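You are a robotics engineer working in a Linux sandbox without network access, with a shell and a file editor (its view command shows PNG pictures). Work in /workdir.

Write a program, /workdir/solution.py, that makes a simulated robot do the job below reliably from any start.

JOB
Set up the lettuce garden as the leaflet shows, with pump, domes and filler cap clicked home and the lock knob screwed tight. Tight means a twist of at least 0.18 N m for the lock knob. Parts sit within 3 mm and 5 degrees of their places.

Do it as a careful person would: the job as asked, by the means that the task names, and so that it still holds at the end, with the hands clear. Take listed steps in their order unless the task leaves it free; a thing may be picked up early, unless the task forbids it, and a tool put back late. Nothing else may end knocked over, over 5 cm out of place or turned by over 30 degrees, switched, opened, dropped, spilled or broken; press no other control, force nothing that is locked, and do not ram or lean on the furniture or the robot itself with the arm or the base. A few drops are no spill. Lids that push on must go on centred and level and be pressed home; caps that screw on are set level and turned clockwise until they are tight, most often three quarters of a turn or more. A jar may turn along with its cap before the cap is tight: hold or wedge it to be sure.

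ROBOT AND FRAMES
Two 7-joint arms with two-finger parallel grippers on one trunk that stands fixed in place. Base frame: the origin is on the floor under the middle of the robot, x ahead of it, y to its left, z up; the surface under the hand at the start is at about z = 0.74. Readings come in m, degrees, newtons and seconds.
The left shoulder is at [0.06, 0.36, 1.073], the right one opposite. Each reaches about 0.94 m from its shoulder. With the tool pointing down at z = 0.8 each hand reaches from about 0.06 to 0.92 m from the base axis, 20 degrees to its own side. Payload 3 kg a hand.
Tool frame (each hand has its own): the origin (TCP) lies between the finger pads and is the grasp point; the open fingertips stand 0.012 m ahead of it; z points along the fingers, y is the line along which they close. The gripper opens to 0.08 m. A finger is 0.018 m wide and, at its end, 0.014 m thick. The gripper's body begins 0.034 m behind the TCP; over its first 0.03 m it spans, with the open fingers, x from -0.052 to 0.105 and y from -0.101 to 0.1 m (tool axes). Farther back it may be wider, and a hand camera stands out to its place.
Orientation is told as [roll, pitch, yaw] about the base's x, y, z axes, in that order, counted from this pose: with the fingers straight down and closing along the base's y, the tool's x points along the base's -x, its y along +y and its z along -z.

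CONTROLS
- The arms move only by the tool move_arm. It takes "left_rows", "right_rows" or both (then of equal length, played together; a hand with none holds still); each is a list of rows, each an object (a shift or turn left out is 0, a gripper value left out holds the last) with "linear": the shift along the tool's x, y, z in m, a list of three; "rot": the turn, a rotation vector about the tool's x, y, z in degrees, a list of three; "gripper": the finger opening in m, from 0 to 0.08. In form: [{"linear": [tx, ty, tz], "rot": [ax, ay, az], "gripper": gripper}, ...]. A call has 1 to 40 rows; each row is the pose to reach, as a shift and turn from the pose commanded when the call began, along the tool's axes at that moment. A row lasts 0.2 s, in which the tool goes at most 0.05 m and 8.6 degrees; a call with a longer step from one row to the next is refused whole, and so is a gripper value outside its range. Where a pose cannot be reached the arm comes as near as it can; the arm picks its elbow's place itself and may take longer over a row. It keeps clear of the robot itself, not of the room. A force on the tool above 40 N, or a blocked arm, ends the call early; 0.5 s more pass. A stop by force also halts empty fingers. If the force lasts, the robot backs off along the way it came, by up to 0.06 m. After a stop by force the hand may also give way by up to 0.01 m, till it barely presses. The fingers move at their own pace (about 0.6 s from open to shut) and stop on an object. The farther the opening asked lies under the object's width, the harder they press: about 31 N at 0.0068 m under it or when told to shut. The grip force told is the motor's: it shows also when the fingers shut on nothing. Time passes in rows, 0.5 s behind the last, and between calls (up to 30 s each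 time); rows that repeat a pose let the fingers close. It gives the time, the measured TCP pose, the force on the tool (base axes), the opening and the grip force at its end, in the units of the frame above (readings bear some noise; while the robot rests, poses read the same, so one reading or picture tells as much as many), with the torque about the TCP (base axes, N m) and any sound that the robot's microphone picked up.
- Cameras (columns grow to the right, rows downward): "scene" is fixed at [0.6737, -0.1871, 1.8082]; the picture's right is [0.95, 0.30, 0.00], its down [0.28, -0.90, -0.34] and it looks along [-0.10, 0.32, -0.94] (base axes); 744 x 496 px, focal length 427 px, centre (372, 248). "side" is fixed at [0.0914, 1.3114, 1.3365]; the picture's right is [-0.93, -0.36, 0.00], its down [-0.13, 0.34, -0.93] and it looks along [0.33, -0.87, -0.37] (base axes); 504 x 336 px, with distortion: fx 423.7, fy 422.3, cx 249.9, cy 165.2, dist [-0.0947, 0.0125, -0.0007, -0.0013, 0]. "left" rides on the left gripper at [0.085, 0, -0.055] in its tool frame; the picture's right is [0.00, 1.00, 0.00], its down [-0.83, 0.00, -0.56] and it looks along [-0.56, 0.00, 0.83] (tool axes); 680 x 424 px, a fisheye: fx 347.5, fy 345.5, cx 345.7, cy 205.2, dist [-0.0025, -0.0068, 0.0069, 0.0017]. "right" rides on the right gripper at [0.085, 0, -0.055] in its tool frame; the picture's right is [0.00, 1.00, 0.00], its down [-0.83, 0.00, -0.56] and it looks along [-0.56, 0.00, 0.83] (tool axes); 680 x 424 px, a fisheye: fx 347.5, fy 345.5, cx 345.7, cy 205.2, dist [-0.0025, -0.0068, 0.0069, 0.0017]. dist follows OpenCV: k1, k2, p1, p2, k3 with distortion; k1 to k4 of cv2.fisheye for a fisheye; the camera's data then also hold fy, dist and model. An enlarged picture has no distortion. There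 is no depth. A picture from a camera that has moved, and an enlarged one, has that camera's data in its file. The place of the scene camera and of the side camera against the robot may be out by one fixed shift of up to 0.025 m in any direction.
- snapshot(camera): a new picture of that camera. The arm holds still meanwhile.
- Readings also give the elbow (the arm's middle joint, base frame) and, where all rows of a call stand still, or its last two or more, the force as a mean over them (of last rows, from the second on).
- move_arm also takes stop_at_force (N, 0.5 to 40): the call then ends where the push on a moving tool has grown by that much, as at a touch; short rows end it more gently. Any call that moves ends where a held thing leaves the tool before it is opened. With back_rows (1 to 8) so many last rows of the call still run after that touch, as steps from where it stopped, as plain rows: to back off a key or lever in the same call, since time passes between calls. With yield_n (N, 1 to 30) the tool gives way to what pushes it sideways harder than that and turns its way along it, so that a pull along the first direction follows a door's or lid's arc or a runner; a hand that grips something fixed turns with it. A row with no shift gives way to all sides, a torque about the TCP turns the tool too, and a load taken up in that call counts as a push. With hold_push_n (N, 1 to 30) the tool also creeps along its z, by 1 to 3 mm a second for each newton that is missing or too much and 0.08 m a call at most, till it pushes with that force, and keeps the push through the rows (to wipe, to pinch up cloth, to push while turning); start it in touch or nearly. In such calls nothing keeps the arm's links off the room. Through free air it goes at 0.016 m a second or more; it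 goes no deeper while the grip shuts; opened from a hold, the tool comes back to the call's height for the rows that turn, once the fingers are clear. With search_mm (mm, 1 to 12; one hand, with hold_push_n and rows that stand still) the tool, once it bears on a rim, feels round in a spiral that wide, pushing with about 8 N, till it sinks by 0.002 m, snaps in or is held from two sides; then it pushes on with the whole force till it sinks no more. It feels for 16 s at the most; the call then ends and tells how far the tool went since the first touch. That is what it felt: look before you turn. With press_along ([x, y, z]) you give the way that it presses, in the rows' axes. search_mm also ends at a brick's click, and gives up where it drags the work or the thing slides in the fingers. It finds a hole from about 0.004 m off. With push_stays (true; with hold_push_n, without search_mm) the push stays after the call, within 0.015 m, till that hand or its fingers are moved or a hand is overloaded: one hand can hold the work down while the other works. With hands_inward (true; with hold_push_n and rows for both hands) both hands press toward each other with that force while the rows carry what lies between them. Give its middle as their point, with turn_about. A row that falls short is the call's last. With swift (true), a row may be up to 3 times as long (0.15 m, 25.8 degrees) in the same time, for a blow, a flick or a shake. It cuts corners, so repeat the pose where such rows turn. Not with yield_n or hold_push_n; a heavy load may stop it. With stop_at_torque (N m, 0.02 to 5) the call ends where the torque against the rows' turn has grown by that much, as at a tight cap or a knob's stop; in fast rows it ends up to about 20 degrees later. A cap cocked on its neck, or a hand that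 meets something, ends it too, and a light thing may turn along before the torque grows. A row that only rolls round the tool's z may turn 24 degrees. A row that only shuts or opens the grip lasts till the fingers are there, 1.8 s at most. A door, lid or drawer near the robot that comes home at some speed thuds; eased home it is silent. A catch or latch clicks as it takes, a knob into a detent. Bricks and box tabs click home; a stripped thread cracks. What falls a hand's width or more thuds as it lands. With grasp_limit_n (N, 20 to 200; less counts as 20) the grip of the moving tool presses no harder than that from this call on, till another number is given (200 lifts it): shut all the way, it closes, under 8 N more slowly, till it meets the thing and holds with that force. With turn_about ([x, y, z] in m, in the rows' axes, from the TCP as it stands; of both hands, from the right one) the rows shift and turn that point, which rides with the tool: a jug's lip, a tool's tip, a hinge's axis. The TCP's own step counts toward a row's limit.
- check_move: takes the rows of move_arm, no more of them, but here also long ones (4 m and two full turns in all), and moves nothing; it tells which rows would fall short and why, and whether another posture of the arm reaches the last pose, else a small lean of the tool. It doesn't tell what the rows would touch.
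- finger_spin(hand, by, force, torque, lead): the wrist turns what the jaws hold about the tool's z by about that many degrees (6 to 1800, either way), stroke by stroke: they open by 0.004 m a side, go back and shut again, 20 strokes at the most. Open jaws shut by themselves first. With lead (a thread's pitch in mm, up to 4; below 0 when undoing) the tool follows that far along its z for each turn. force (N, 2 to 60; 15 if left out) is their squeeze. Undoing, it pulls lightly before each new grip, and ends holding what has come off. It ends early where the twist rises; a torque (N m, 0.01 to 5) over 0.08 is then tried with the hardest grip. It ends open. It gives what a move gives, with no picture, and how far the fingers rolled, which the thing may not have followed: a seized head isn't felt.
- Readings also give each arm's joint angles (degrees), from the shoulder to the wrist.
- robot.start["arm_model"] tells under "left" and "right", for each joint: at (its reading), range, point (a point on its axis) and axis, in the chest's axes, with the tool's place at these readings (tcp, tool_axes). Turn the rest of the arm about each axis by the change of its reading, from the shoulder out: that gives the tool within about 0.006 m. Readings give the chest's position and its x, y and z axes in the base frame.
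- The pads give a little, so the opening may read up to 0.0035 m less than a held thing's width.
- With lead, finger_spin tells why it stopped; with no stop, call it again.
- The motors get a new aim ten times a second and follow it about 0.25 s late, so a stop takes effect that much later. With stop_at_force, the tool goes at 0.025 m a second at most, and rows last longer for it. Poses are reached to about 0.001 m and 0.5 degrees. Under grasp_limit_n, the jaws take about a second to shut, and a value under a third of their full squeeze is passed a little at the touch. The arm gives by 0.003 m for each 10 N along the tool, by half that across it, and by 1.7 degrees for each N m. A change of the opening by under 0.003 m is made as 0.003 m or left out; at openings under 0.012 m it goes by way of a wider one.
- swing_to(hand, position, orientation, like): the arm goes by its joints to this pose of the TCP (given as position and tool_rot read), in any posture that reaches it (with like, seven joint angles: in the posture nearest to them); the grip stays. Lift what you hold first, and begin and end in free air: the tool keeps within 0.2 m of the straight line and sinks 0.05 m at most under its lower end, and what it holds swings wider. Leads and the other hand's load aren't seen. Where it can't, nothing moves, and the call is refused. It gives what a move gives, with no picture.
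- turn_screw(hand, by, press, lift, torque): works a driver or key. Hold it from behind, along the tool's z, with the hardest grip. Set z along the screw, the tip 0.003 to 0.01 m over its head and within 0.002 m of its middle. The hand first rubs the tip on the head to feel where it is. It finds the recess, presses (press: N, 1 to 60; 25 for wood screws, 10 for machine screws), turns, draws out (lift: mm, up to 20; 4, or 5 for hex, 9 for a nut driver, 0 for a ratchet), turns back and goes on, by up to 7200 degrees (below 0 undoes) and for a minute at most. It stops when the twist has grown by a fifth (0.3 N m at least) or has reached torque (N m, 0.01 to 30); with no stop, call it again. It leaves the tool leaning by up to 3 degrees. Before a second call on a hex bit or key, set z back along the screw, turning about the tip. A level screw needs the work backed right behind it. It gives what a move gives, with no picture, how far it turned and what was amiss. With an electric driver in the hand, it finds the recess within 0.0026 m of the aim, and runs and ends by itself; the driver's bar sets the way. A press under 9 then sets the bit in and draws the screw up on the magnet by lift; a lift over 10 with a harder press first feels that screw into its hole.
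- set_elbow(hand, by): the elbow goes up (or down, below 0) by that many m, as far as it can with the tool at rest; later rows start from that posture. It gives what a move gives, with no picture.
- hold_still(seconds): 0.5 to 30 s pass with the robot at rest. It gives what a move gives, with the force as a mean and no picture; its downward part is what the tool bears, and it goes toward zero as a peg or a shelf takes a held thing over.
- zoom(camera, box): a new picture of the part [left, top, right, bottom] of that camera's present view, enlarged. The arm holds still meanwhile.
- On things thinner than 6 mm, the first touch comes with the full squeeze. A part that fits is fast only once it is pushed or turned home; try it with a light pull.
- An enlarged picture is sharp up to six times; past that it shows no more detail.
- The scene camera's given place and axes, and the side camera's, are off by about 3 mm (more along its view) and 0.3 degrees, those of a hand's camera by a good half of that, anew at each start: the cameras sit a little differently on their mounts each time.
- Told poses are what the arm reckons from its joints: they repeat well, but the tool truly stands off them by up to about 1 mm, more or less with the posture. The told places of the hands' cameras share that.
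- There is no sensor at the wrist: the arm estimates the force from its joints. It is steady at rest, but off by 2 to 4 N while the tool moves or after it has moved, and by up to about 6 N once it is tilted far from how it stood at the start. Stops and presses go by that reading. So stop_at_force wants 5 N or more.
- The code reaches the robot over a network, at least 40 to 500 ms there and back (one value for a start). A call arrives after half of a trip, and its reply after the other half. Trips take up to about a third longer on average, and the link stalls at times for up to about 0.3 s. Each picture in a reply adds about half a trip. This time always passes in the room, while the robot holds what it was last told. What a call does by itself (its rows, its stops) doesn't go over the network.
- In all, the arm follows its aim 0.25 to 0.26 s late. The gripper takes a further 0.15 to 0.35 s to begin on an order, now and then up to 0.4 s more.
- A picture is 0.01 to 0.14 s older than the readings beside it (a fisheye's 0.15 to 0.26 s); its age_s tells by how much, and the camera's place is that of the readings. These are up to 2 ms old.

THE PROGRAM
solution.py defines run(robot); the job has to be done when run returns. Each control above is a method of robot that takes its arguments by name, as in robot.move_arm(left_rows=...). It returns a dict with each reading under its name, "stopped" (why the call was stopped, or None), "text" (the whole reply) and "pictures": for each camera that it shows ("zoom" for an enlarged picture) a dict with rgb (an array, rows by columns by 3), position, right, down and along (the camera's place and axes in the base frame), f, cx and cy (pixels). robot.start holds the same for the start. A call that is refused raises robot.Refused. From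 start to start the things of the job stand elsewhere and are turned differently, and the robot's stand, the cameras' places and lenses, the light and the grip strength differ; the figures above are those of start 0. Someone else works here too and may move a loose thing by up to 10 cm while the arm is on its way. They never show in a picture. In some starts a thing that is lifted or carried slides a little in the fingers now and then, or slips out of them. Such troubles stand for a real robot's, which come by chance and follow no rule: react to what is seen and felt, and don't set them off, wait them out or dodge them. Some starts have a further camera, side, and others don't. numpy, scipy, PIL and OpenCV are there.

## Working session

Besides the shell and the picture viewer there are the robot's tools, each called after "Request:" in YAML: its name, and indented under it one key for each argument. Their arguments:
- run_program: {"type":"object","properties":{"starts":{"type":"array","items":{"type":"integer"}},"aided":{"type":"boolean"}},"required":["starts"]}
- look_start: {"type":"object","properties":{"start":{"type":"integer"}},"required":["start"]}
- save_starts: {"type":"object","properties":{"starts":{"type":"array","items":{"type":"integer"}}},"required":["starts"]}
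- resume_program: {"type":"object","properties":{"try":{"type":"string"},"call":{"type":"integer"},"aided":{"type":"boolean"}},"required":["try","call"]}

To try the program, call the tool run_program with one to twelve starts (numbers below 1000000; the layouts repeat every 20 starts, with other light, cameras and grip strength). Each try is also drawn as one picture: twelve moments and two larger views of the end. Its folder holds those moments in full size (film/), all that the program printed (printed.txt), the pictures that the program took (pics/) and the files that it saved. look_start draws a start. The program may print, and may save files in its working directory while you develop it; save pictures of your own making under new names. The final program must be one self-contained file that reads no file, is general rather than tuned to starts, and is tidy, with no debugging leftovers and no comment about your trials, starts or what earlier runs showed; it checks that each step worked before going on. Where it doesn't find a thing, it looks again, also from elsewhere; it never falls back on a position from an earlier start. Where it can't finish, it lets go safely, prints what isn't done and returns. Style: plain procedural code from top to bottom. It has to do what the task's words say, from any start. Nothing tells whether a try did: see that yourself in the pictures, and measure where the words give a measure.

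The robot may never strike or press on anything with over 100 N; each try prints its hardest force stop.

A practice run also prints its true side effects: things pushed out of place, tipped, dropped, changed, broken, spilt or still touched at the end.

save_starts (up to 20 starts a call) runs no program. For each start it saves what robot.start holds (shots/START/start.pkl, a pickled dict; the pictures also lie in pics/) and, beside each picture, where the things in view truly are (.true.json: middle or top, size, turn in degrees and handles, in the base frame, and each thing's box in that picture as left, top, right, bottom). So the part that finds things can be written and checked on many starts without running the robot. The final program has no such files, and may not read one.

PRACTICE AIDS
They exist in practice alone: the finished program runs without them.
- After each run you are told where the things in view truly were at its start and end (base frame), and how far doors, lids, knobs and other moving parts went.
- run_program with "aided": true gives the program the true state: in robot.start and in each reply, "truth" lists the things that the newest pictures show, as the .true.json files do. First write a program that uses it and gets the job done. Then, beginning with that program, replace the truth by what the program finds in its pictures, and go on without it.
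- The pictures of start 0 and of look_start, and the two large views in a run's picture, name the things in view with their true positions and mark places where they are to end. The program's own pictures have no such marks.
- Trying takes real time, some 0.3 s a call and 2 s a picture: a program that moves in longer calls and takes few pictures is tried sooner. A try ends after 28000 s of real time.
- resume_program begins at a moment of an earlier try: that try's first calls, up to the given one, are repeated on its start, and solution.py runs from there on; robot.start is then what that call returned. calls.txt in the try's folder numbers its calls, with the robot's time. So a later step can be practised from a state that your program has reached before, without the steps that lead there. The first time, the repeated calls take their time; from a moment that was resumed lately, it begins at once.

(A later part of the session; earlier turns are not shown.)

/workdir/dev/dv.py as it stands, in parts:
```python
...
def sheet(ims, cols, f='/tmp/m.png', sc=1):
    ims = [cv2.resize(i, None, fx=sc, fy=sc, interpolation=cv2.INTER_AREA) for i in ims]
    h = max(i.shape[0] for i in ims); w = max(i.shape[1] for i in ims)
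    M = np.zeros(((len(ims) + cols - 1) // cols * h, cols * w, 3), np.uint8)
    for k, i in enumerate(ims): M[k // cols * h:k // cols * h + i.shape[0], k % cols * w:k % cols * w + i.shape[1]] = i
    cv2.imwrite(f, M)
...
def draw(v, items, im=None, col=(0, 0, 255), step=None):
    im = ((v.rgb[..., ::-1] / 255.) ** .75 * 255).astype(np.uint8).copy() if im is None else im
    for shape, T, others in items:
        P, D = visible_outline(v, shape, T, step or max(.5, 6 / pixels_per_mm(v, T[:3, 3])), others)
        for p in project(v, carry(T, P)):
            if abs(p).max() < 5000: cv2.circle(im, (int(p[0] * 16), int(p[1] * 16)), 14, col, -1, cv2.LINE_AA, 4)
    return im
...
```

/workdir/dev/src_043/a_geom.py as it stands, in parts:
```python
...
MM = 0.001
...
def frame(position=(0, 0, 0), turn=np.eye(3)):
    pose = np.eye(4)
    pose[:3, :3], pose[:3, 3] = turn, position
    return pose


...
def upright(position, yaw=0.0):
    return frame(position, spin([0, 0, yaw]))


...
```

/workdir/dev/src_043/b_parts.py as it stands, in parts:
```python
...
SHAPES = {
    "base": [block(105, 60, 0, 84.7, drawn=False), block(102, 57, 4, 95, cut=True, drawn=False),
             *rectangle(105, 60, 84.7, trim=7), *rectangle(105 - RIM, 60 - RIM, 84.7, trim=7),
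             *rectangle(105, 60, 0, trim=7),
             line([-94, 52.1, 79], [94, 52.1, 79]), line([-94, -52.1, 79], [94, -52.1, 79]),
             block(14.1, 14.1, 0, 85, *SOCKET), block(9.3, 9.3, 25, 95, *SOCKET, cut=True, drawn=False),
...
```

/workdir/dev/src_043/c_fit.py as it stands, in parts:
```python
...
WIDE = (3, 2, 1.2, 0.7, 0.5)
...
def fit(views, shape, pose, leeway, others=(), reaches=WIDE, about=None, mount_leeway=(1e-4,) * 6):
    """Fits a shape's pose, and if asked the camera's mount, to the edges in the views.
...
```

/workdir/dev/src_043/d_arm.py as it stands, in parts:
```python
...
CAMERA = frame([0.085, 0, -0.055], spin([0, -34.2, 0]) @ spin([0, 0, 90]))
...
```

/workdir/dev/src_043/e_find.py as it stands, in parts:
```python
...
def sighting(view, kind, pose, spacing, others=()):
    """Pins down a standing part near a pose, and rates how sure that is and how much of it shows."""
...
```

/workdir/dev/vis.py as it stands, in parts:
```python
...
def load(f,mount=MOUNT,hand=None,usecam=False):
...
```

```bash
cd /workdir && cat src/a_geom.py src/f_plan.py; cat dev/rep.py dev/hook.py dev/m_run.py; ls runs/043_start125 runs/043_start125/pics | head -80
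```

```text
"""Sets up the lettuce garden, step by step as the leaflet shows.

Every part is found by fitting a wire model of it to the pictures of the hand cameras. It is then
gripped, measured again in the fingers, brought over its place, felt into it and checked.
Poses are 4 x 4 matrices in metres; the parts' own shapes are in millimetres.
"""
from itertools import chain, islice
from types import SimpleNamespace as NS

import cv2
import numpy as np
from numpy.linalg import inv, norm
from scipy.ndimage import maximum_filter, median_filter
from scipy.spatial.transform import Rotation

MM = 0.001
UP = np.array([0.0, 0.0, 1.0])
TABLE = 0.740
TRAY = TABLE + 4 * MM
TOOL_DOWN = np.diag([-1.0, 1.0, -1.0])
HANDS = ("left", "right")

state = NS(robot=None, reading=None, heard="", mount={}, pictures=0, cache={}, things=[], load=None, vacant=[], done=[])


class Trouble(Exception):
    """A step went wrong in a way that calls for a fresh look."""


class Impasse(Exception):
    """The job cannot go on."""


# ---------------------------------------------------------------- poses

def frame(position=(0, 0, 0), turn=np.eye(3)):
    pose = np.eye(4)
    pose[:3, :3], pose[:3, 3] = turn, position
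    return pose


def spin(vector):
    return Rotation.from_rotvec(vector, degrees=True).as_matrix()


def euler(roll, pitch, yaw):
    return Rotation.from_euler("xyz", [roll, pitch, yaw], degrees=True).as_matrix()


def upright(position, yaw=0.0):
    return frame(position, spin([0, 0, yaw]))


def offset(x=0.0, y=0.0, z=0.0, yaw=0.0):
    return upright(np.array([x, y, z]) * MM, yaw)


def raised(pose, height):
    return frame(pose[:3, 3] + UP * height, pose[:3, :3])


def nudged(pose, change):
    """The pose shifted by change[:3] mm and turned about its origin by change[3:] degrees."""
    return frame(pose[:3, 3] + np.asarray(change[:3]) * MM, spin(change[3:]) @ pose[:3, :3])


def carry(pose, points):
    return np.asarray(points) @ pose[:3, :3].T + pose[:3, 3]


def unit(vectors):
    return vectors / np.maximum(norm(vectors, axis=-1, keepdims=True), 1e-12)


def heading(vector):
    return np.degrees(np.arctan2(vector[1], vector[0]))


def wrapped(angle):
    return (angle + 180) % 360 - 180


def angle_between(a, b):
    return np.degrees(np.arccos(np.clip(unit(a) @ unit(b), -1, 1)))


def apart(a, b):
    """The level distance between two poses."""
    return norm(a[:2, 3] - b[:2, 3])


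# ---------------------------------------------------------------- planning

def handling(grip, width, entry, push, squeeze=30, yaws=range(0, 360, 15), symmetry=15, leans=(0, 12, -12, 24, -24),
             short=0.0, slack=4.0, clicks=False, peek=None):
    """How a part is handled, in mm, newtons and degrees.

    grip is where the fingers take it and width how wide it is there. entry is how far it travels from the rim of
    its place to its seat, short how much of that it slides by itself because the fingers cannot follow, and
    slack how much higher than its seat it may seem to be when it is home.
    A part that hides its place is first held aside: peek is the place's x and y in the tool's axes and the height.
    """
    return NS(grip=np.array(grip) * MM, width=width * MM, entry=entry * MM, push=push, squeeze=squeeze, yaws=yaws,
              symmetry=symmetry, leans=leans, short=short * MM, slack=slack * MM, flat=len(yaws) <= 4, clicks=clicks,
              peek=peek)


HANDLING = {
    "pump": handling((0, 0, 50.8), 8, 10, 25, squeeze=60, symmetry=180, leans=(0,), clicks=True),
    "deck": handling((0, 0, 16), 43.5, 6, 8, squeeze=60, yaws=(90, 270), symmetry=360, leans=(0, 10, 20),
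                     slack=2, peek=(80, 0, 100)),
    "cap": handling((0, 0, 25), 16, 7, 22, squeeze=50, clicks=True),
    "gauge": handling((0, 0, 74), 14, 55, 6),
    "basket": handling((0, 0, 54.5), 38, 40, 6),
    "plug": handling((0, 0, 60), 22.5, 51, 0, squeeze=20, short=5),
    "dome": handling((0, 0, 24), 36.3, 3, 20, squeeze=25, clicks=True),
    "post": handling((0, 0, 199), 18, 60, 10, squeeze=60, yaws=range(0, 360, 90), symmetry=90, leans=(0, 12, 24, 33)),
    "hood": handling((0, -71.3, 26), 22, 30.5, 8, squeeze=60, yaws=(270, 90), symmetry=360, leans=(0, 10, 20),
                     peek=(65, 40, 55)),
    "knob": handling((0, 0, 24), 29.6, 5.5, 5, leans=(0,)),
}
PARKING = {"left": [0.38, 0.42, 1.13], "right": [0.38, -0.38, 1.13]}
PASSING_LEANS = (0, 12, 24, 33)
GAPE = 14 * MM
DANGLE = 45 * MM
DECK_ROLL, DECK_PITCH = -5.0, 2.5
HOOD_SAG = 3.3
KNOB_TRAVEL = 6
KNOB_TWIST = 0.3
ATTEMPTS = 7
HAND_CORNERS = np.array([[x, y, piece.high[2]] for piece in HAND_BODY for x in (piece.low[0], piece.high[0])
                         for y in (piece.low[1], piece.high[1])]) * MM
FOREARM = [box([-50, -120, -65], [250, 120, 300])]


def all_but(*left_out):
    return [thing for thing in state.things if not any(thing is each for each in left_out)]


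def obstacles(*left_out):
    return np.vstack([np.empty((0, 3)), *[carry(thing.pose, HULLS[thing.kind]) for thing in all_but(*left_out)]])


def room(shape, pose, points):
    """The distance from a shape to the nearest of the points, in mm."""
    return -depth_in(shape, carry(inv(pose), points) / MM).max(initial=-100)


def clearance(hand, pose, width, points):
    """The room round the fingers, the hand and the forearm at a tool pose, in mm."""
    points = points[norm(points - pose[:3, 3], axis=1) < 0.4]
    wrist = upright(carry(pose, WRIST), bearing(hand, pose[:3, 3]) + 180)
    return min(room(HAND_BODY + fingers(width), pose, points), room(FOREARM, wrist, points),
               (carry(pose, HAND_CORNERS)[:, 2].min() - TRAY - 8 * MM) / MM)


def grip_pose(kind, pose, yaw, lean):
    return pose @ pointing_down(HANDLING[kind].grip, yaw, lean)


def effort(hand, pose, headroom, width, points):
    """How awkward a tool pose is; infinite if it or the way up from it is out of reach, or if it has no room."""
    if not (reachable(hand, pose) and reachable(hand, raised(pose, headroom))):
        return np.inf
    free = clearance(hand, pose, width, points)
    if free < 1:
        return np.inf
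    forward = carry(pose, HAND_CORNERS)[:, 0].max() - pose[0, 3]
    return 100 / min(free, 25) + 40 * forward + 30 * abs(pose[1, 3] - shoulder(hand)[1])


def best_way(thing, start, goal, leans=()):
    """The easiest way for one hand to take a thing from one pose to another, or None."""
    kind, how, points = thing.kind, HANDLING[thing.kind], obstacles(thing)
    easiest = None
    for hand in HANDS:
        for lean in leans or how.leans:
            if easiest and easiest.effort < abs(lean) + 20:
                continue
            ends = []
            for pose, headroom, gape in ((start, 0.1, GAPE), (goal, how.entry + 0.03, GAPE / 2)):
                poses = {yaw: grip_pose(kind, pose, yaw, lean) for yaw in how.yaws}
                ends.append([(yaw, effort(hand, at, headroom, how.width + gape, points), wrist_angles(hand, at)[2])
                             for yaw, at in poses.items()])
            for yaw, taking, first in ends[0]:
                for last_yaw, setting, last in ends[1]:
                    total = taking + setting + abs(lean) + abs(last - first) / 40
                    if (yaw - last_yaw) % how.symmetry == 0 and total < (easiest.effort if easiest else np.inf):
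                        easiest = NS(hand=hand, yaw=yaw, lean=lean, turn=last_yaw - yaw, effort=total)
    return easiest
"""short report of runs: troubles and outliers"""
import sys, re, glob, os
for d in sys.argv[1:]:
    L = open(d + '/log.txt').read().split('\n'); N = [l for l in L if l and not l.startswith('   .')]
    E = [[float(x) for x in m.group(1).split(',')] for l in L for m in [re.search(r'E=\[([^\]]*)\]', l)] if m]
    q = {}
    for l in N:
        w = l.split()
        if len(w) > 5 and w[3] in ('sight', 'again', 'host', 'placed'): q.setdefault((w[3], w[4]), []).append(float(w[5]))
    low = ' '.join(f'{a}.{k}={min(v):.2f}' for (a, k), v in q.items() if min(v) < (0.33 if k == 'knob' or (a, k) == ('placed', 'plug') else 0.47))
    print('==', os.path.basename(d), N[-1][:60], 'Ey %.3f' % min(e[1] for e in E), 'thud' * any('thud' in l for l in L), low)
    for l in N:
        if 'entry dome' not in l and re.search(r'TROUBLE|SLID|STOPPED|REPLACED|search|seek|swing|Error|survey \{\'|press \w+ 30', l) or l.startswith(' '): print("  ", l[:130])

import pickle as _pk, time as _tm, traceback as _tb
np.set_printoptions(precision=2, suppress=True, linewidth=200)
_look, _command = look, command
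_dev = NS(n=0, calls=0, tag='', save=True, truth=[], log=open('log.txt', 'w', buffering=1), t0=_tm.time())
def _fmt(x):
    if isinstance(x, (float, np.floating)): return '%.3g' % x
    if isinstance(x, NS): return ' '.join(f'{k}={_fmt(v)}' for k, v in vars(x).items() if not isinstance(v, (np.ndarray, NS, list)))
    if isinstance(x, np.ndarray) and abs(x).max() < 1.3 and x.size == 3 and x[2] > .7 and x[0] > .3: return str(x.round(4).tolist())
    return str(x).replace('\n', ' / ')
def note(*a):
    _dev.log.write(f'#{_dev.calls} v{_dev.n} c{_tm.process_time():.0f} ' + ' '.join(map(_fmt, a)) + '\n')
def _true(t):
    n = t['name'].split()[-1]; c = np.array(t['centre']); T = upright([c[0], c[1], t['foot_top_z'][0]], t['yaw'])
    return n, T @ {'base': offset(0, -14.1), 'deck': offset(0, 0, 6), 'hood': offset(0, 51.2)}.get(n, np.eye(4))
def err(kind, pose):
    c = [(p, t) for t in _dev.truth for n, p in [_true(t)] if n == kind]
    if not c: return 'err -'
    p, t = min(c, key=lambda x: norm((x[0] - pose)[:3, 3]))
    return 'err %s yaw %.0f tilt %s' % (((pose - p)[:3, 3] / MM).round(1), (heading(pose[:, 0]) - t['yaw'] + 45) % 90 - 45 if LOOKS[kind].period else 0, t['tilt']) if norm((pose - p)[:3, 3]) < .04 else 'err -'
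def look(hand, point, radius):
    v = _look(hand, point, radius); _dev.n += 1; v.name = f'v{_dev.n:03d}_{[f.name for f in _tb.extract_stack(limit=3) if not f.name.startswith("look")][-1]}'
    if _dev.save:
        cv2.imwrite(v.name + '.jpg', v.rgb[..., ::-1], [cv2.IMWRITE_JPEG_QUALITY, 95, cv2.IMWRITE_JPEG_SAMPLING_FACTOR, cv2.IMWRITE_JPEG_SAMPLING_FACTOR_444])
        _pk.dump({**{k: x for k, x in vars(v).items() if k != 'rgb'}, 'hand': hand, 'things': state.things, 'load': state.load, 'mounts': state.mount, 'truth': _dev.truth, 'calls': _dev.calls}, open(v.name + '.pkl', 'wb'))
    return v
class _Robot:
    def __init__(s, r): s.r, s.start, s.Refused = r, r.start, r.Refused
    def __getattr__(s, name):
        def call(**kw):
            _dev.calls += 1
            r = getattr(s.r, name)(**kw)
            if r.get('truth') and name == 'zoom': _dev.truth = r['truth']
            if name != 'zoom':
                h = kw.get('hand') or next((x for x in HANDS if x + '_rows' in kw), None)
                o = {k: (len(v) if k.endswith('rows') else v) for k, v in kw.items() if k != 'press_along'}
                rest = ' / '.join(l for l in r['text'].split('\n') if not l.startswith(('left_', 'right_', 'chest', 'time_s')) and 'joints allow' not in l)
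                if h: _dev.log.write(f"   .{_dev.calls} t={r['time_s']} {name} {o} p={r[h+'_position']} r={r[h+'_tool_rot']} F={r[h+'_wrist_force']} M={r[h+'_moment']} w={r[h+'_grip_width']} g={r[h+'_grip_force']} E={r[h+'_elbow']} J={[round(a) for a in r[h+'_joint angles']]} STOP={r['stopped']} | {rest}\n")
            return r
        return call

_run = run
def run(robot):
    _pk.dump({k: v for k, v in robot.start.items() if k != 'pictures'}, open('start.pkl', 'wb'))
    try:
        _run(_Robot(robot))
    except Exception:
        note(_tb.format_exc()); print(_tb.format_exc()[-400:])
    note('real', _tm.time() - _dev.t0, 'calls', _dev.calls)
runs/043_start125:
calls.txt
film
film.png
pics
printed.txt
solution.py

runs/043_start125/pics:
000_left.json
000_left.png
000_right.json
000_right.png
000_scene.json
000_scene.png
000_side.json
000_side.png
009_zoom.json
009_zoom.png
013_zoom.json
013_zoom.png
016_zoom.json
016_zoom.png
020_zoom.json
020_zoom.png
025_zoom.json
025_zoom.png
028_zoom.json
028_zoom.png
035_zoom.json
035_zoom.png
039_zoom.json
039_zoom.png
043_zoom.json
043_zoom.png
047_zoom.json
047_zoom.png
051_zoom.json
051_zoom.png
055_zoom.json
055_zoom.png
063_zoom.json
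063_zoom.png
067_zoom.json
067_zoom.png
072_zoom.json
072_zoom.png
077_zoom.json
077_zoom.png
080_zoom.json
080_zoom.png
089_zoom.json
089_zoom.png
094_zoom.json
094_zoom.png
099_zoom.json
099_zoom.png
103_zoom.json
103_zoom.png
108_zoom.json
108_zoom.png
112_zoom.json
112_zoom.png
116_zoom.json
116_zoom.png
124_zoom.json
124_zoom.png
129_zoom.json
129_zoom.png
133_zoom.json
133_zoom.png
138_zoom.json
138_zoom.png
142_zoom.json
142_zoom.png
147_zoom.json
147_zoom.png
150_zoom.json
150_zoom.png
158_zoom.json
```

View /workdir/runs/043_start125/film.png

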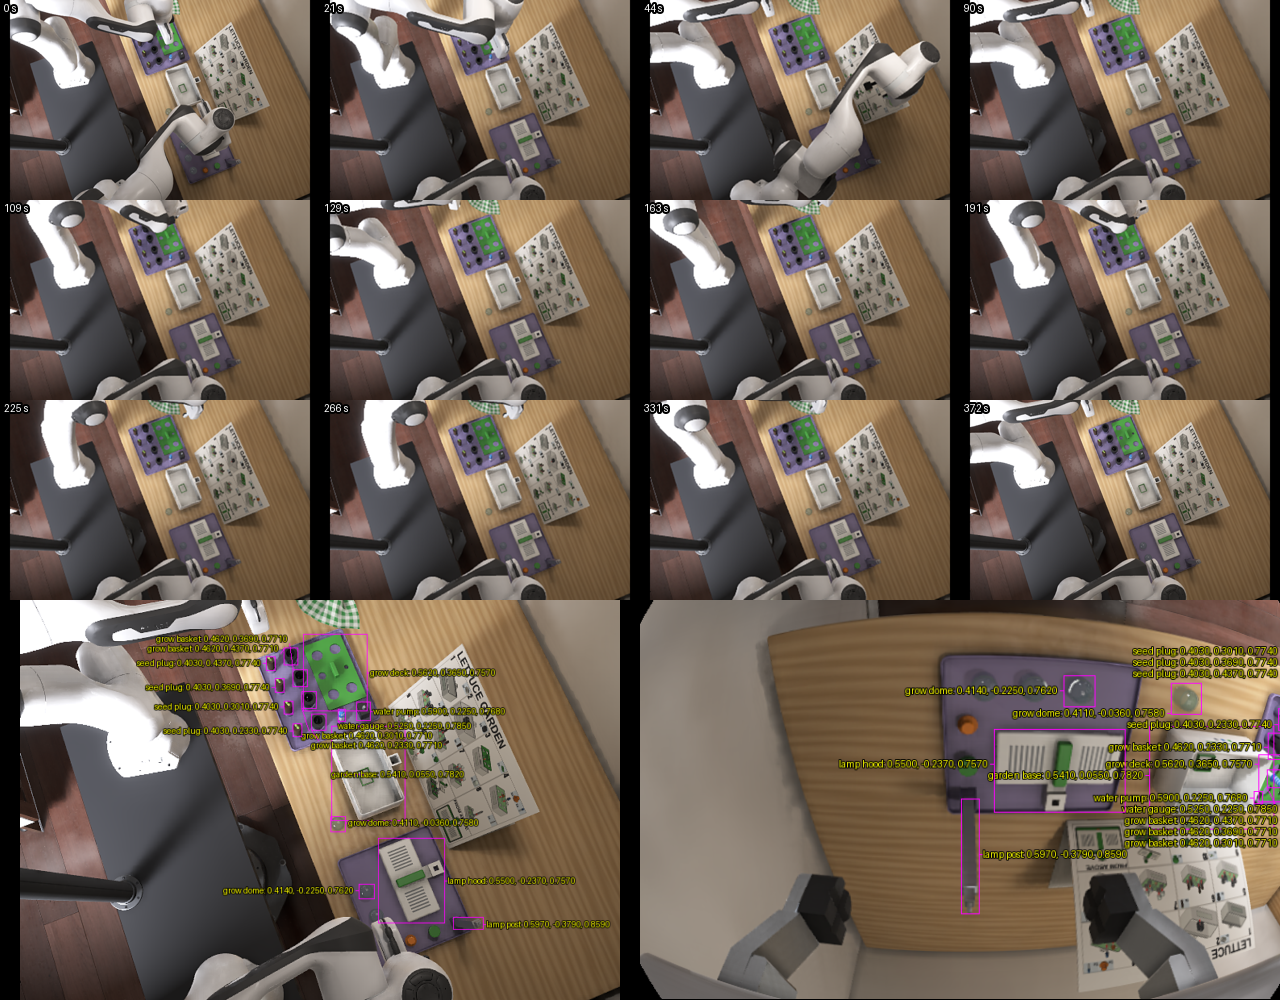

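```bash
cd /workdir && cat dev/mont.py; python - <<'E'
import glob, cv2, numpy as np
fs = sorted(glob.glob('runs/043_start125/pics/*_zoom.png'))
print(len(fs))
ims=[]
for f in fs[:24]:
    a=cv2.resize(cv2.imread(f),(260,260),interpolation=cv2.INTER_AREA); cv2.putText(a,f.split('/')[-1][:3],(4,20),0,.6,(0,0,255),2); ims.append(a)
cv2.imwrite('/tmp/m.png', np.vstack([np.hstack(ims[i:i+6]) for i in range(0,24,6)]))
E
cat runs/043_start125/pics/009_zoom.json; head -30 runs/043_start125/calls.txt; ls dev/*.py | wc -l; cat dev/dv.py; cat dev/t_stock2.py; cat dev/m_survey.py
```

```text
import sys,cv2,numpy as np
out,cols=sys.argv[1],int(sys.argv[2]); flip=sys.argv[3]=='f'; sc=float(sys.argv[4])
ims=[]
for f in sys.argv[5:]:
    im=cv2.imread(f)
    if flip: im=im[::-1,::-1].copy()
    im=cv2.resize(im,None,fx=sc,fy=sc,interpolation=cv2.INTER_AREA if sc<1 else cv2.INTER_CUBIC)
    cv2.putText(im,f.split('/')[-1][:-4],(4,14),0,0.5,(0,0,255),1,cv2.LINE_AA)
    ims.append(im)
h=max(i.shape[0] for i in ims); w=max(i.shape[1] for i in ims)
rows=(len(ims)+cols-1)//cols
M=np.zeros((rows*h,cols*w,3),np.uint8)
for k,i in enumerate(ims): M[k//cols*h:k//cols*h+i.shape[0],k%cols*w:k%cols*w+i.shape[1]]=i
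cv2.imwrite(out,M)
59
{"position": [0.4123, 0.4396, 1.2534], "right": [-0.0043, 1.0, -0.0012], "down": [0.9381, 0.0044, 0.3464], "along": [0.3465, 0.0004, -0.9381], "f": 698.5, "cx": 341.9, "cy": 511.1, "age_s": 0.186}1 1.6 s move_arm
2 3.0 s swing_to
3 4.4 s move_arm
4 6.1 s swing_to
5 7.5 s move_arm
6 9.2 s swing_to
7 10.3 s hold_still
8 10.4 s zoom
9 12.8 s swing_to
10 13.9 s hold_still
11 14.1 s zoom
12 16.2 s swing_to
13 17.4 s hold_still
14 17.5 s zoom
15 20.8 s swing_to
16 21.9 s hold_still
17 22.0 s zoom
18 24.3 s swing_to
19 25.7 s move_arm
20 26.9 s hold_still
21 27.0 s zoom
22 29.2 s swing_to
23 30.3 s hold_still
24 30.4 s zoom
25 32.7 s swing_to
26 33.5 s move_arm
27 34.9 s move_arm
28 36.5 s swing_to
29 37.6 s hold_still
30 37.8 s zoom
39
"""dev helpers: loads the src modules"""
import glob, pickle, sys, os, time
for _f in sorted(glob.glob('/workdir/src/[a-z]_*.py')): exec(compile(open(_f).read(), _f, 'exec'))
np.set_printoptions(precision=2, suppress=True, linewidth=190)
def lv(f, mount=None):
    f = f.rsplit('.', 1)[0] if f[-4] == '.' else f
    v = NS(**pickle.load(open(f + '.pkl', 'rb'))); v.rgb = cv2.imread(f + '.jpg')[..., ::-1].copy()
    v.number = f
    if mount is not None: v.camera = v.tool @ mount
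    return v
def oldv(f, mount):
    d = pickle.load(open(f, 'rb')); pic = d['pic']; L = d['last']
    hand = min(('left', 'right'), key=lambda h: norm(np.array(L[h + '_position']) - pic['position']))
    Rc = Rotation.from_matrix(np.array([pic['right'], pic['down'], pic['along']]).T).as_matrix()
    t = frame(L[hand + '_position'], Rc @ CAMERA[:3, :3].T)
    return NS(hand=hand, tool=t, camera=t @ mount[hand], opening=L[hand + '_grip_width'], rgb=pic['rgb'], f=pic['f'], centre=np.array([pic['cx'], pic['cy']]), name=f)
def proj(v, P):
    q = carry(inv(v.camera), P); return q[..., :2] / q[..., 2:] * v.f + v.centre
def rectify(v, O, ex, ey, xr, yr, k=8, grid=5, gamma=0.7):
    xs = np.arange(xr[0], xr[1], 1 / k); ys = np.arange(yr[1], yr[0], -1 / k)
    P = np.array(O) + (xs[None, :, None] * np.array(ex) + ys[:, None, None] * np.array(ey)) * MM
    uv = proj(v, P).astype(np.float32)
    im = cv2.remap(((v.rgb[..., ::-1] / 255.) ** gamma * 255).astype(np.uint8), uv[..., 0], uv[..., 1], cv2.INTER_CUBIC)
    ov = im.copy()
    for x in range(int(np.ceil(xr[0] / grid)) * grid, xr[1], grid):
        u = int((x - xr[0]) * k); cv2.line(ov, (u, 0), (u, 9999), (0, 255, 255) if x else (0, 0, 255), 1)
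        if x % (2 * grid) == 0: cv2.putText(im, str(x), (u + 1, 12), 0, .4, (0, 0, 255), 1, cv2.LINE_AA)
    for y in range(int(np.ceil(yr[0] / grid)) * grid, yr[1], grid):
        u = int((yr[1] - y) * k); cv2.line(ov, (0, u), (9999, u), (0, 255, 255) if y else (0, 0, 255), 1)
        if y % (2 * grid) == 0: cv2.putText(im, str(y), (0, u - 1), 0, .4, (0, 0, 255), 1, cv2.LINE_AA)
    return cv2.addWeighted(im, .75, ov, .25, 0)
def sheet(ims, cols, f='/tmp/m.png', sc=1):
    ims = [cv2.resize(i, None, fx=sc, fy=sc, interpolation=cv2.INTER_AREA) for i in ims]
    h = max(i.shape[0] for i in ims); w = max(i.shape[1] for i in ims)
    M = np.zeros(((len(ims) + cols - 1) // cols * h, cols * w, 3), np.uint8)
    for k, i in enumerate(ims): M[k // cols * h:k // cols * h + i.shape[0], k % cols * w:k % cols * w + i.shape[1]] = i
    cv2.imwrite(f, M)
def label(im, s):
    cv2.putText(im, s, (4, 22), 0, .7, (0, 0, 255), 2, cv2.LINE_AA); return im
def draw(v, items, im=None, col=(0, 0, 255), step=None):
    im = ((v.rgb[..., ::-1] / 255.) ** .75 * 255).astype(np.uint8).copy() if im is None else im
    for shape, T, others in items:
        P, D = visible_outline(v, shape, T, step or max(.5, 6 / pixels_per_mm(v, T[:3, 3])), others)
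        for p in project(v, carry(T, P)):
            if abs(p).max() < 5000: cv2.circle(im, (int(p[0] * 16), int(p[1] * 16)), 14, col, -1, cv2.LINE_AA, 4)
    return im
def truth_pose(t):
    n = t['name'].split()[-1]; c = np.array(t['centre']); T = upright([c[0], c[1], t['foot_top_z'][0]], t['yaw'])
    return n, T @ {'base': offset(0, -14.1), 'deck': offset(0, 0, 6), 'hood': offset(0, 51.2)}.get(n, np.eye(4))
def truth_all(tr):
    out = [truth_pose(t) for t in tr]
    H = [p for n, p in out if n == 'hood'][0]
    out += [('cap', H @ offset(143, -129)), ('knob', H @ offset(143, -67.5)), ('dome', H @ offset(54, -187)), ('dome', H @ offset(120, -187))]
    ds = [p for n, p in out if n == 'dome']
    if min(apart(p, H @ offset(-12, -187)) for p in ds) > 0.01: out.append(('dome', H @ offset(-12, -187)))
    res = []
    for n, p in out:
        if not any(n == m and apart(p, q) < 0.01 for m, q in res): res.append((n, p))
    return res
def shapefit(groups, make, q, iters=(2.5,1.5,1.0,.6,.5,.5), qs=3., verbose=True):
    """groups: list of [views, pose, leeway, others]; make(q)->shape. Alternating ICP style."""
    from scipy.spatial import cKDTree
    q = np.array(q, float); n = len(q); q0 = q.copy()
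    for reach in iters:
        rows = []; R = []; W = []; B = []
        for gi, g in enumerate(groups):
            for v in g[0]:
                T = g[1]; sc = pixels_per_mm(v, T[:3, 3]); st = max(.6, 5 / sc); eye = carry(inv(T), v.camera[:3, 3]) / MM
                P, D = visible_outline(v, make(q), T, st, g[3] if len(g) > 3 else ())
                ok = in_picture(v, project(v, carry(T, P))); P, D = P[ok], D[ok]
                if len(P) < 5: continue
                band = max(3, round(reach * sc)); e, nn, w = nearest_edges(v, carry(T, P), D @ T[:3, :3].T, band)
                f = lambda P, T: ((project(v, carry(T, P)) - e) * nn).sum(1)
                r = f(P, T); J = np.zeros((len(P), n + 6 * len(groups)))
                for i in range(n):
                    dq = q.copy(); dq[i] += .02; P2, D2 = outline(make(dq), eye, st)
                    d, j = cKDTree(np.c_[P2, np.abs(D2)]).query(np.c_[P / MM, np.abs(D)])
                    J[:, i] = np.clip((f(P2[j] * MM, T) - r) / .02, -3 * sc, 3 * sc) * (d < .15)
                for i in range(6): J[:, n + 6 * gi + i] = (f(P, nudged(T, np.eye(6)[i] * .01)) - r) * 100
                k = 1 / max(1, sc / 4)
                rows.append(J * k); R.append(r * k); W.append(w); B.append(np.full(len(r), max(.8, band / 3.5) * k))
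        J, r, w, b = np.vstack(rows), *map(np.concatenate, (R, W, B))
        L = np.diag(np.r_[np.ones(n) * qs, *[g[2] for g in groups]] ** -2.); dx = np.zeros(J.shape[1])
        for _ in range(8):
            k = w / (1 + ((r + J @ dx) / b) ** 2) ** 2; dx = -np.linalg.solve(J.T @ (J * k[:, None]) + L, J.T @ (k * r))
        q += dx[:n]
        for gi, g in enumerate(groups): g[1] = nudged(g[1], dx[n + 6 * gi:n + 6 * gi + 6])
    if verbose: print('q', q, '\nsd', np.sqrt(np.diag(inv(J.T @ (J * k[:, None]) + L)))[:n], 'qual', np.mean(w * (abs(r + J @ dx) < 1.5 * b)).round(2))
    return q
def lvs(run, *ns):
    return [lv(glob.glob(f'/workdir/runs/{run}/v{n:03d}*.pkl')[0]) for n in ns]
def thing_in(v, kind, i=0):
    return [t for t in v.things if t.kind == kind][i]
def held_pose(v):
    return v.tool @ (v.load or v.held[v.hand]).hold if hasattr(v,'load') else v.tool @ v.held[v.hand].hold
def crop(v, im, P, r, size=560):
    c = project(v, np.array(P)); k = int(r * pixels_per_mm(v, np.array(P)))
    return cv2.resize(cv2.getRectSubPix(im, (2 * k, 2 * k), (float(c[0]), float(c[1]))), (size, size), interpolation=cv2.INTER_CUBIC)
exec(open('/workdir/dev/dv.py').read())
import resource
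cv2.setNumThreads(1)
R=[]; _r=rating
def rating(*a):
    R.append(_r(*a)); return R[-1]
for run in sys.argv[1:]:
    V=[lv(f) for f in sorted(glob.glob(run+'/*glance.pkl'))[:12]]
    tr=[truth_pose(t) for v in V for t in getattr(v,'truth',[])]
    if os.path.exists(run+'/truth.pkl'): tr=truth_all(pickle.load(open(run+'/truth.pkl','rb')))
    known=[]; out=[]; t0=time.time()
    for k in LOOKS:
        need=COUNTS.get(k,1); T=[p for m,p in tr if m==k]
        R.clear(); F=stocktake(V,k,FLOORS.get(k,TRAY),need,known); known+=F; o=[]
        for s in F:
            bad=''
            if T and k!='dome':
                d=[apart(s.pose,p) for p in T]; i=int(np.argmin(d)); per=360 if k in LARGE else max(LOOKS[k].period,1)
                dy=abs((heading(s.pose[:,0])-heading(T[i][:,0])+per/2)%per-per/2)
                if d[i]>.009 or dy>6: bad='!!(%.3f,%d)'%(d[i],dy)
            o.append('%.0f'%(100*s.score)+bad)
        rest=[r.score for r in R if not any(covers(f,middle_of(k,r.pose),5) for f in F)]; rank=max([i for i,r in enumerate(R) for f in F if f is r],default=0)//(1+(k in LARGE))+1
        out.append(k+' '+' '.join(o)+(' #%d'%rank if rank>need else '')+(' (x%.0f)'%(100*max(rest)) if max(rest,default=0)>.4 else '')+('' if len(F)==need else ' MISSING'))
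    print(run[5:],'%.0fs %dMB'%(time.time()-t0,resource.getrusage(0).ru_maxrss//1024),'; '.join(out),flush=True)

def run(robot):
    state.robot, state.reading = _Robot(robot), robot.start
    _pk.dump(robot.start.get('truth'), open('truth.pkl', 'wb'))
    for h in HANDS: move(h, raised(tool(h), 1.13 - tool(h)[2, 3]))
    for each in SURVEY_ROUNDS:
        for hand, (outer, inner) in SURVEY_LANES.items():
            spots = [(x, outer, TABLE) for x in each.ahead] + [(x, inner, TABLE) for x in each.ahead[::-1]]
            for spot in spots: glance(hand, np.array(spot), each.radius, 0.52, each.inward, each.pitch)
```

View /tmp/m.png

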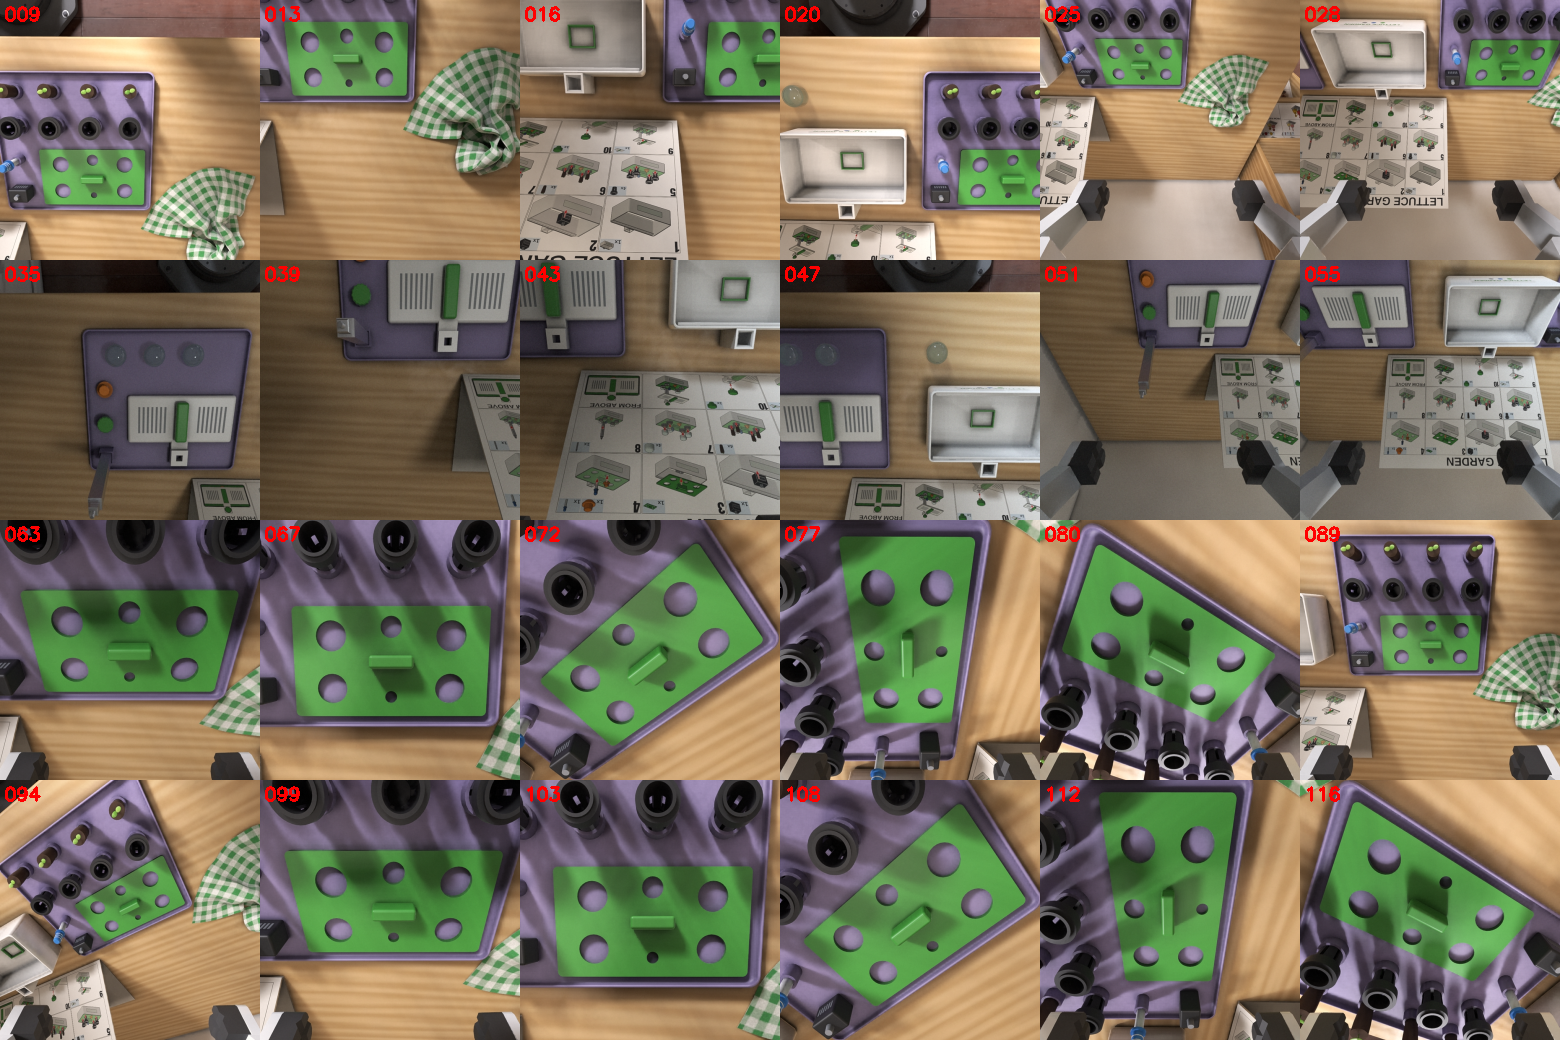

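```bash
cd /workdir && cat >> dev/dv.py <<'E'
import json
def pv(f, mount=None, opening=0.08):
    """view from a run's own pics folder"""
    j = json.load(open(f[:-4] + '.json')); R = Rotation.from_matrix(np.array([j['right'], j['down'], j['along']]).T).as_matrix()
    t = frame(j['position'], R) @ inv(CAMERA)
    return NS(number=f, name=f, tool=t, camera=t @ (CAMERA if mount is None else mount), opening=opening, rgb=cv2.imread(f)[..., ::-1].copy(), f=j['f'], centre=np.array([j['cx'], j['cy']]))
E
cat > /tmp/a.py <<'E'
exec(open('/workdir/dev/dv.py').read())
D='runs/043_start125/pics/'
for ns in ([63,67,72,77,80],[99,103,108,112,116]):
    V=[pv(D+'%03d_zoom.png'%n) for n in ns]
    true=upright([0.562,0.365,0.750],-90)
    s=sighting(V[0],'deck',true,3*MM)
    print(s.quality,(s.pose-true)[:3,3]/MM)
    found = fit(V, SHAPES["deck"], s.pose, [4, 4, 1, 0.3, 0.3, 2], [], reaches=(6, 4, *WIDE), mount_leeway=[2, 2, 2, 0.2, 0.2, 0.2])
    print(found.quality,found.merit,(found.pose-true)[:3,3]/MM,(found.mount-CAMERA)[:3,3]/MM, Rotation.from_matrix(found.mount[:3,:3]@CAMERA[:3,:3].T).as_rotvec(degrees=True))
    print([round(fit([v],SHAPES['deck'],found.pose,[.01]*6,reaches=(0.5,)).quality,2) for v in V])
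    print([round(fit([v],SHAPES['deck'],found.pose,[2,2,2,.3,.3,1]).quality,2) for v in V])
sheet([draw(v,[(SHAPES['deck'],found.pose,[])]) for v in V],3,sc=.7)
E
python /tmp/a.py
```

```text
0.8672064 [ 2.31 -0.16 -3.47]
0.1200183 0.5094732 [ 2.6  -1.43  0.27] [-0.69 -6.45 -4.15] [-0.79  0.11 -1.24]
[np.float32(0.88), np.float32(0.37), np.float32(0.93), np.float32(0.12), np.float32(0.24)]
[np.float32(0.88), np.float32(0.91), np.float32(0.94), np.float32(0.36), np.float32(0.27)]
0.5650731 [ 1.47  0.47 -1.9 ]
0.83030653 0.88946277 [-1.18 -0.05  0.28] [ 3.68 -0.39 -4.04] [-0.    0.02 -0.12]
[np.float32(0.88), np.float32(0.88), np.float32(0.93), np.float32(0.93), np.float32(0.83)]
[np.float32(0.89), np.float32(0.89), np.float32(0.94), np.float32(0.93), np.float32(0.83)]
```

View /tmp/m.png

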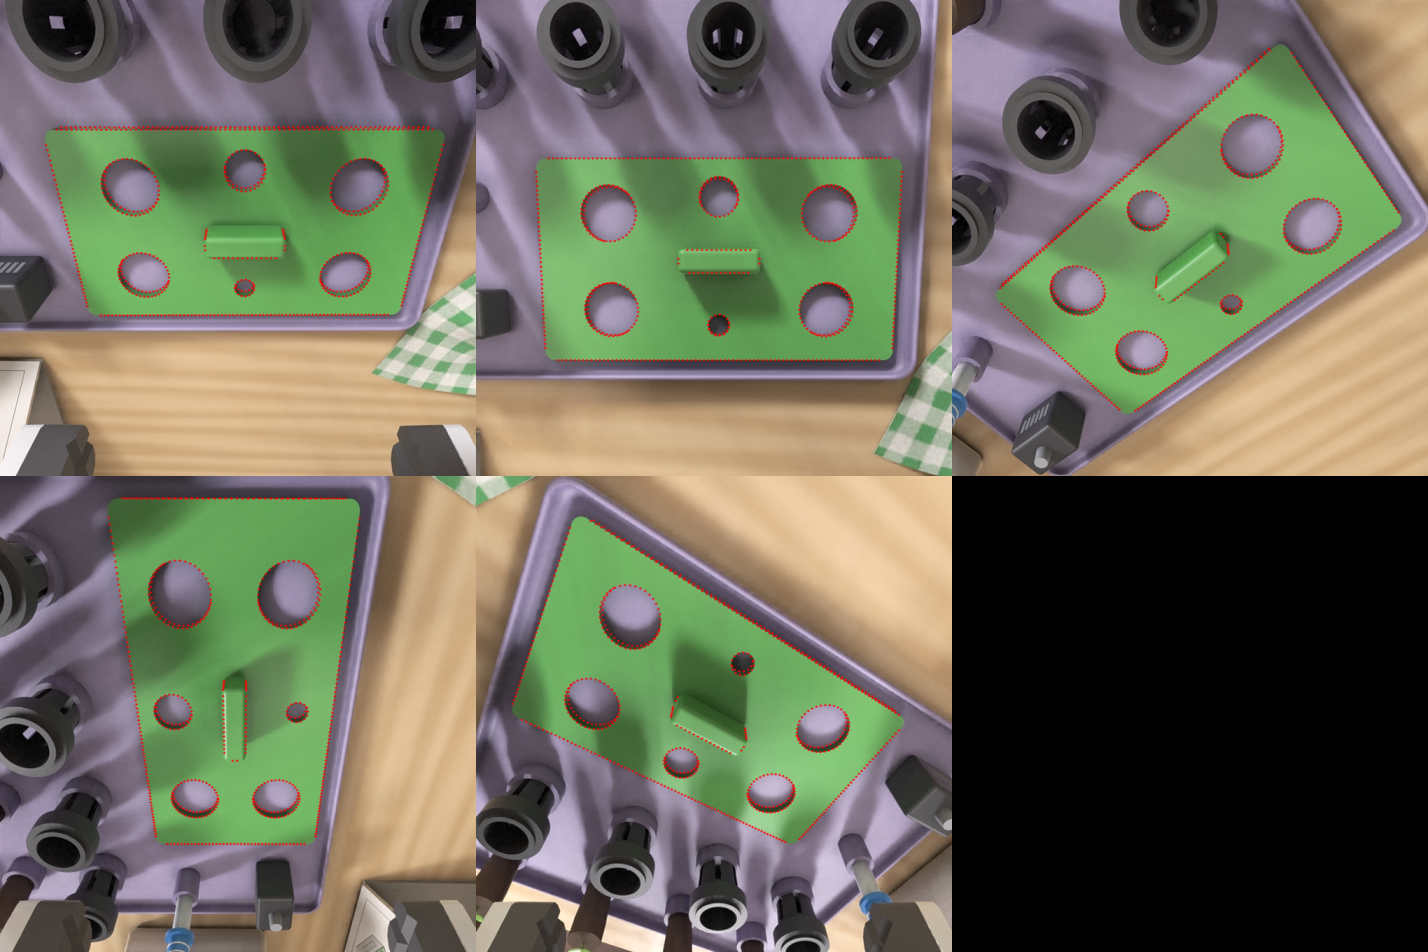

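```bash
cd /workdir && python - <<'E'
import glob, cv2, numpy as np
fs = sorted(glob.glob('runs/043_start128/pics/*_zoom.png'))
print(len(fs), [f.split('/')[-1][:3] for f in fs[-36:]])
ims=[]
for f in fs[-34:-14]:
    a=cv2.resize(cv2.imread(f),(300,300),interpolation=cv2.INTER_AREA); cv2.putText(a,f.split('/')[-1][:3],(4,20),0,.6,(0,0,255),2); ims.append(a)
cv2.imwrite('/tmp/m.png', np.vstack([np.hstack(ims[i:i+5]) for i in range(0,20,5)]))
E
```

```text
139 ['510', '517', '521', '530', '532', '540', '544', '550', '552', '561', '565', '571', '573', '579', '591', '595', '601', '605', '614', '616', '624', '628', '634', '636', '645', '649', '655', '657', '663', '675', '679', '685', '689', '697', '699', '706']
```

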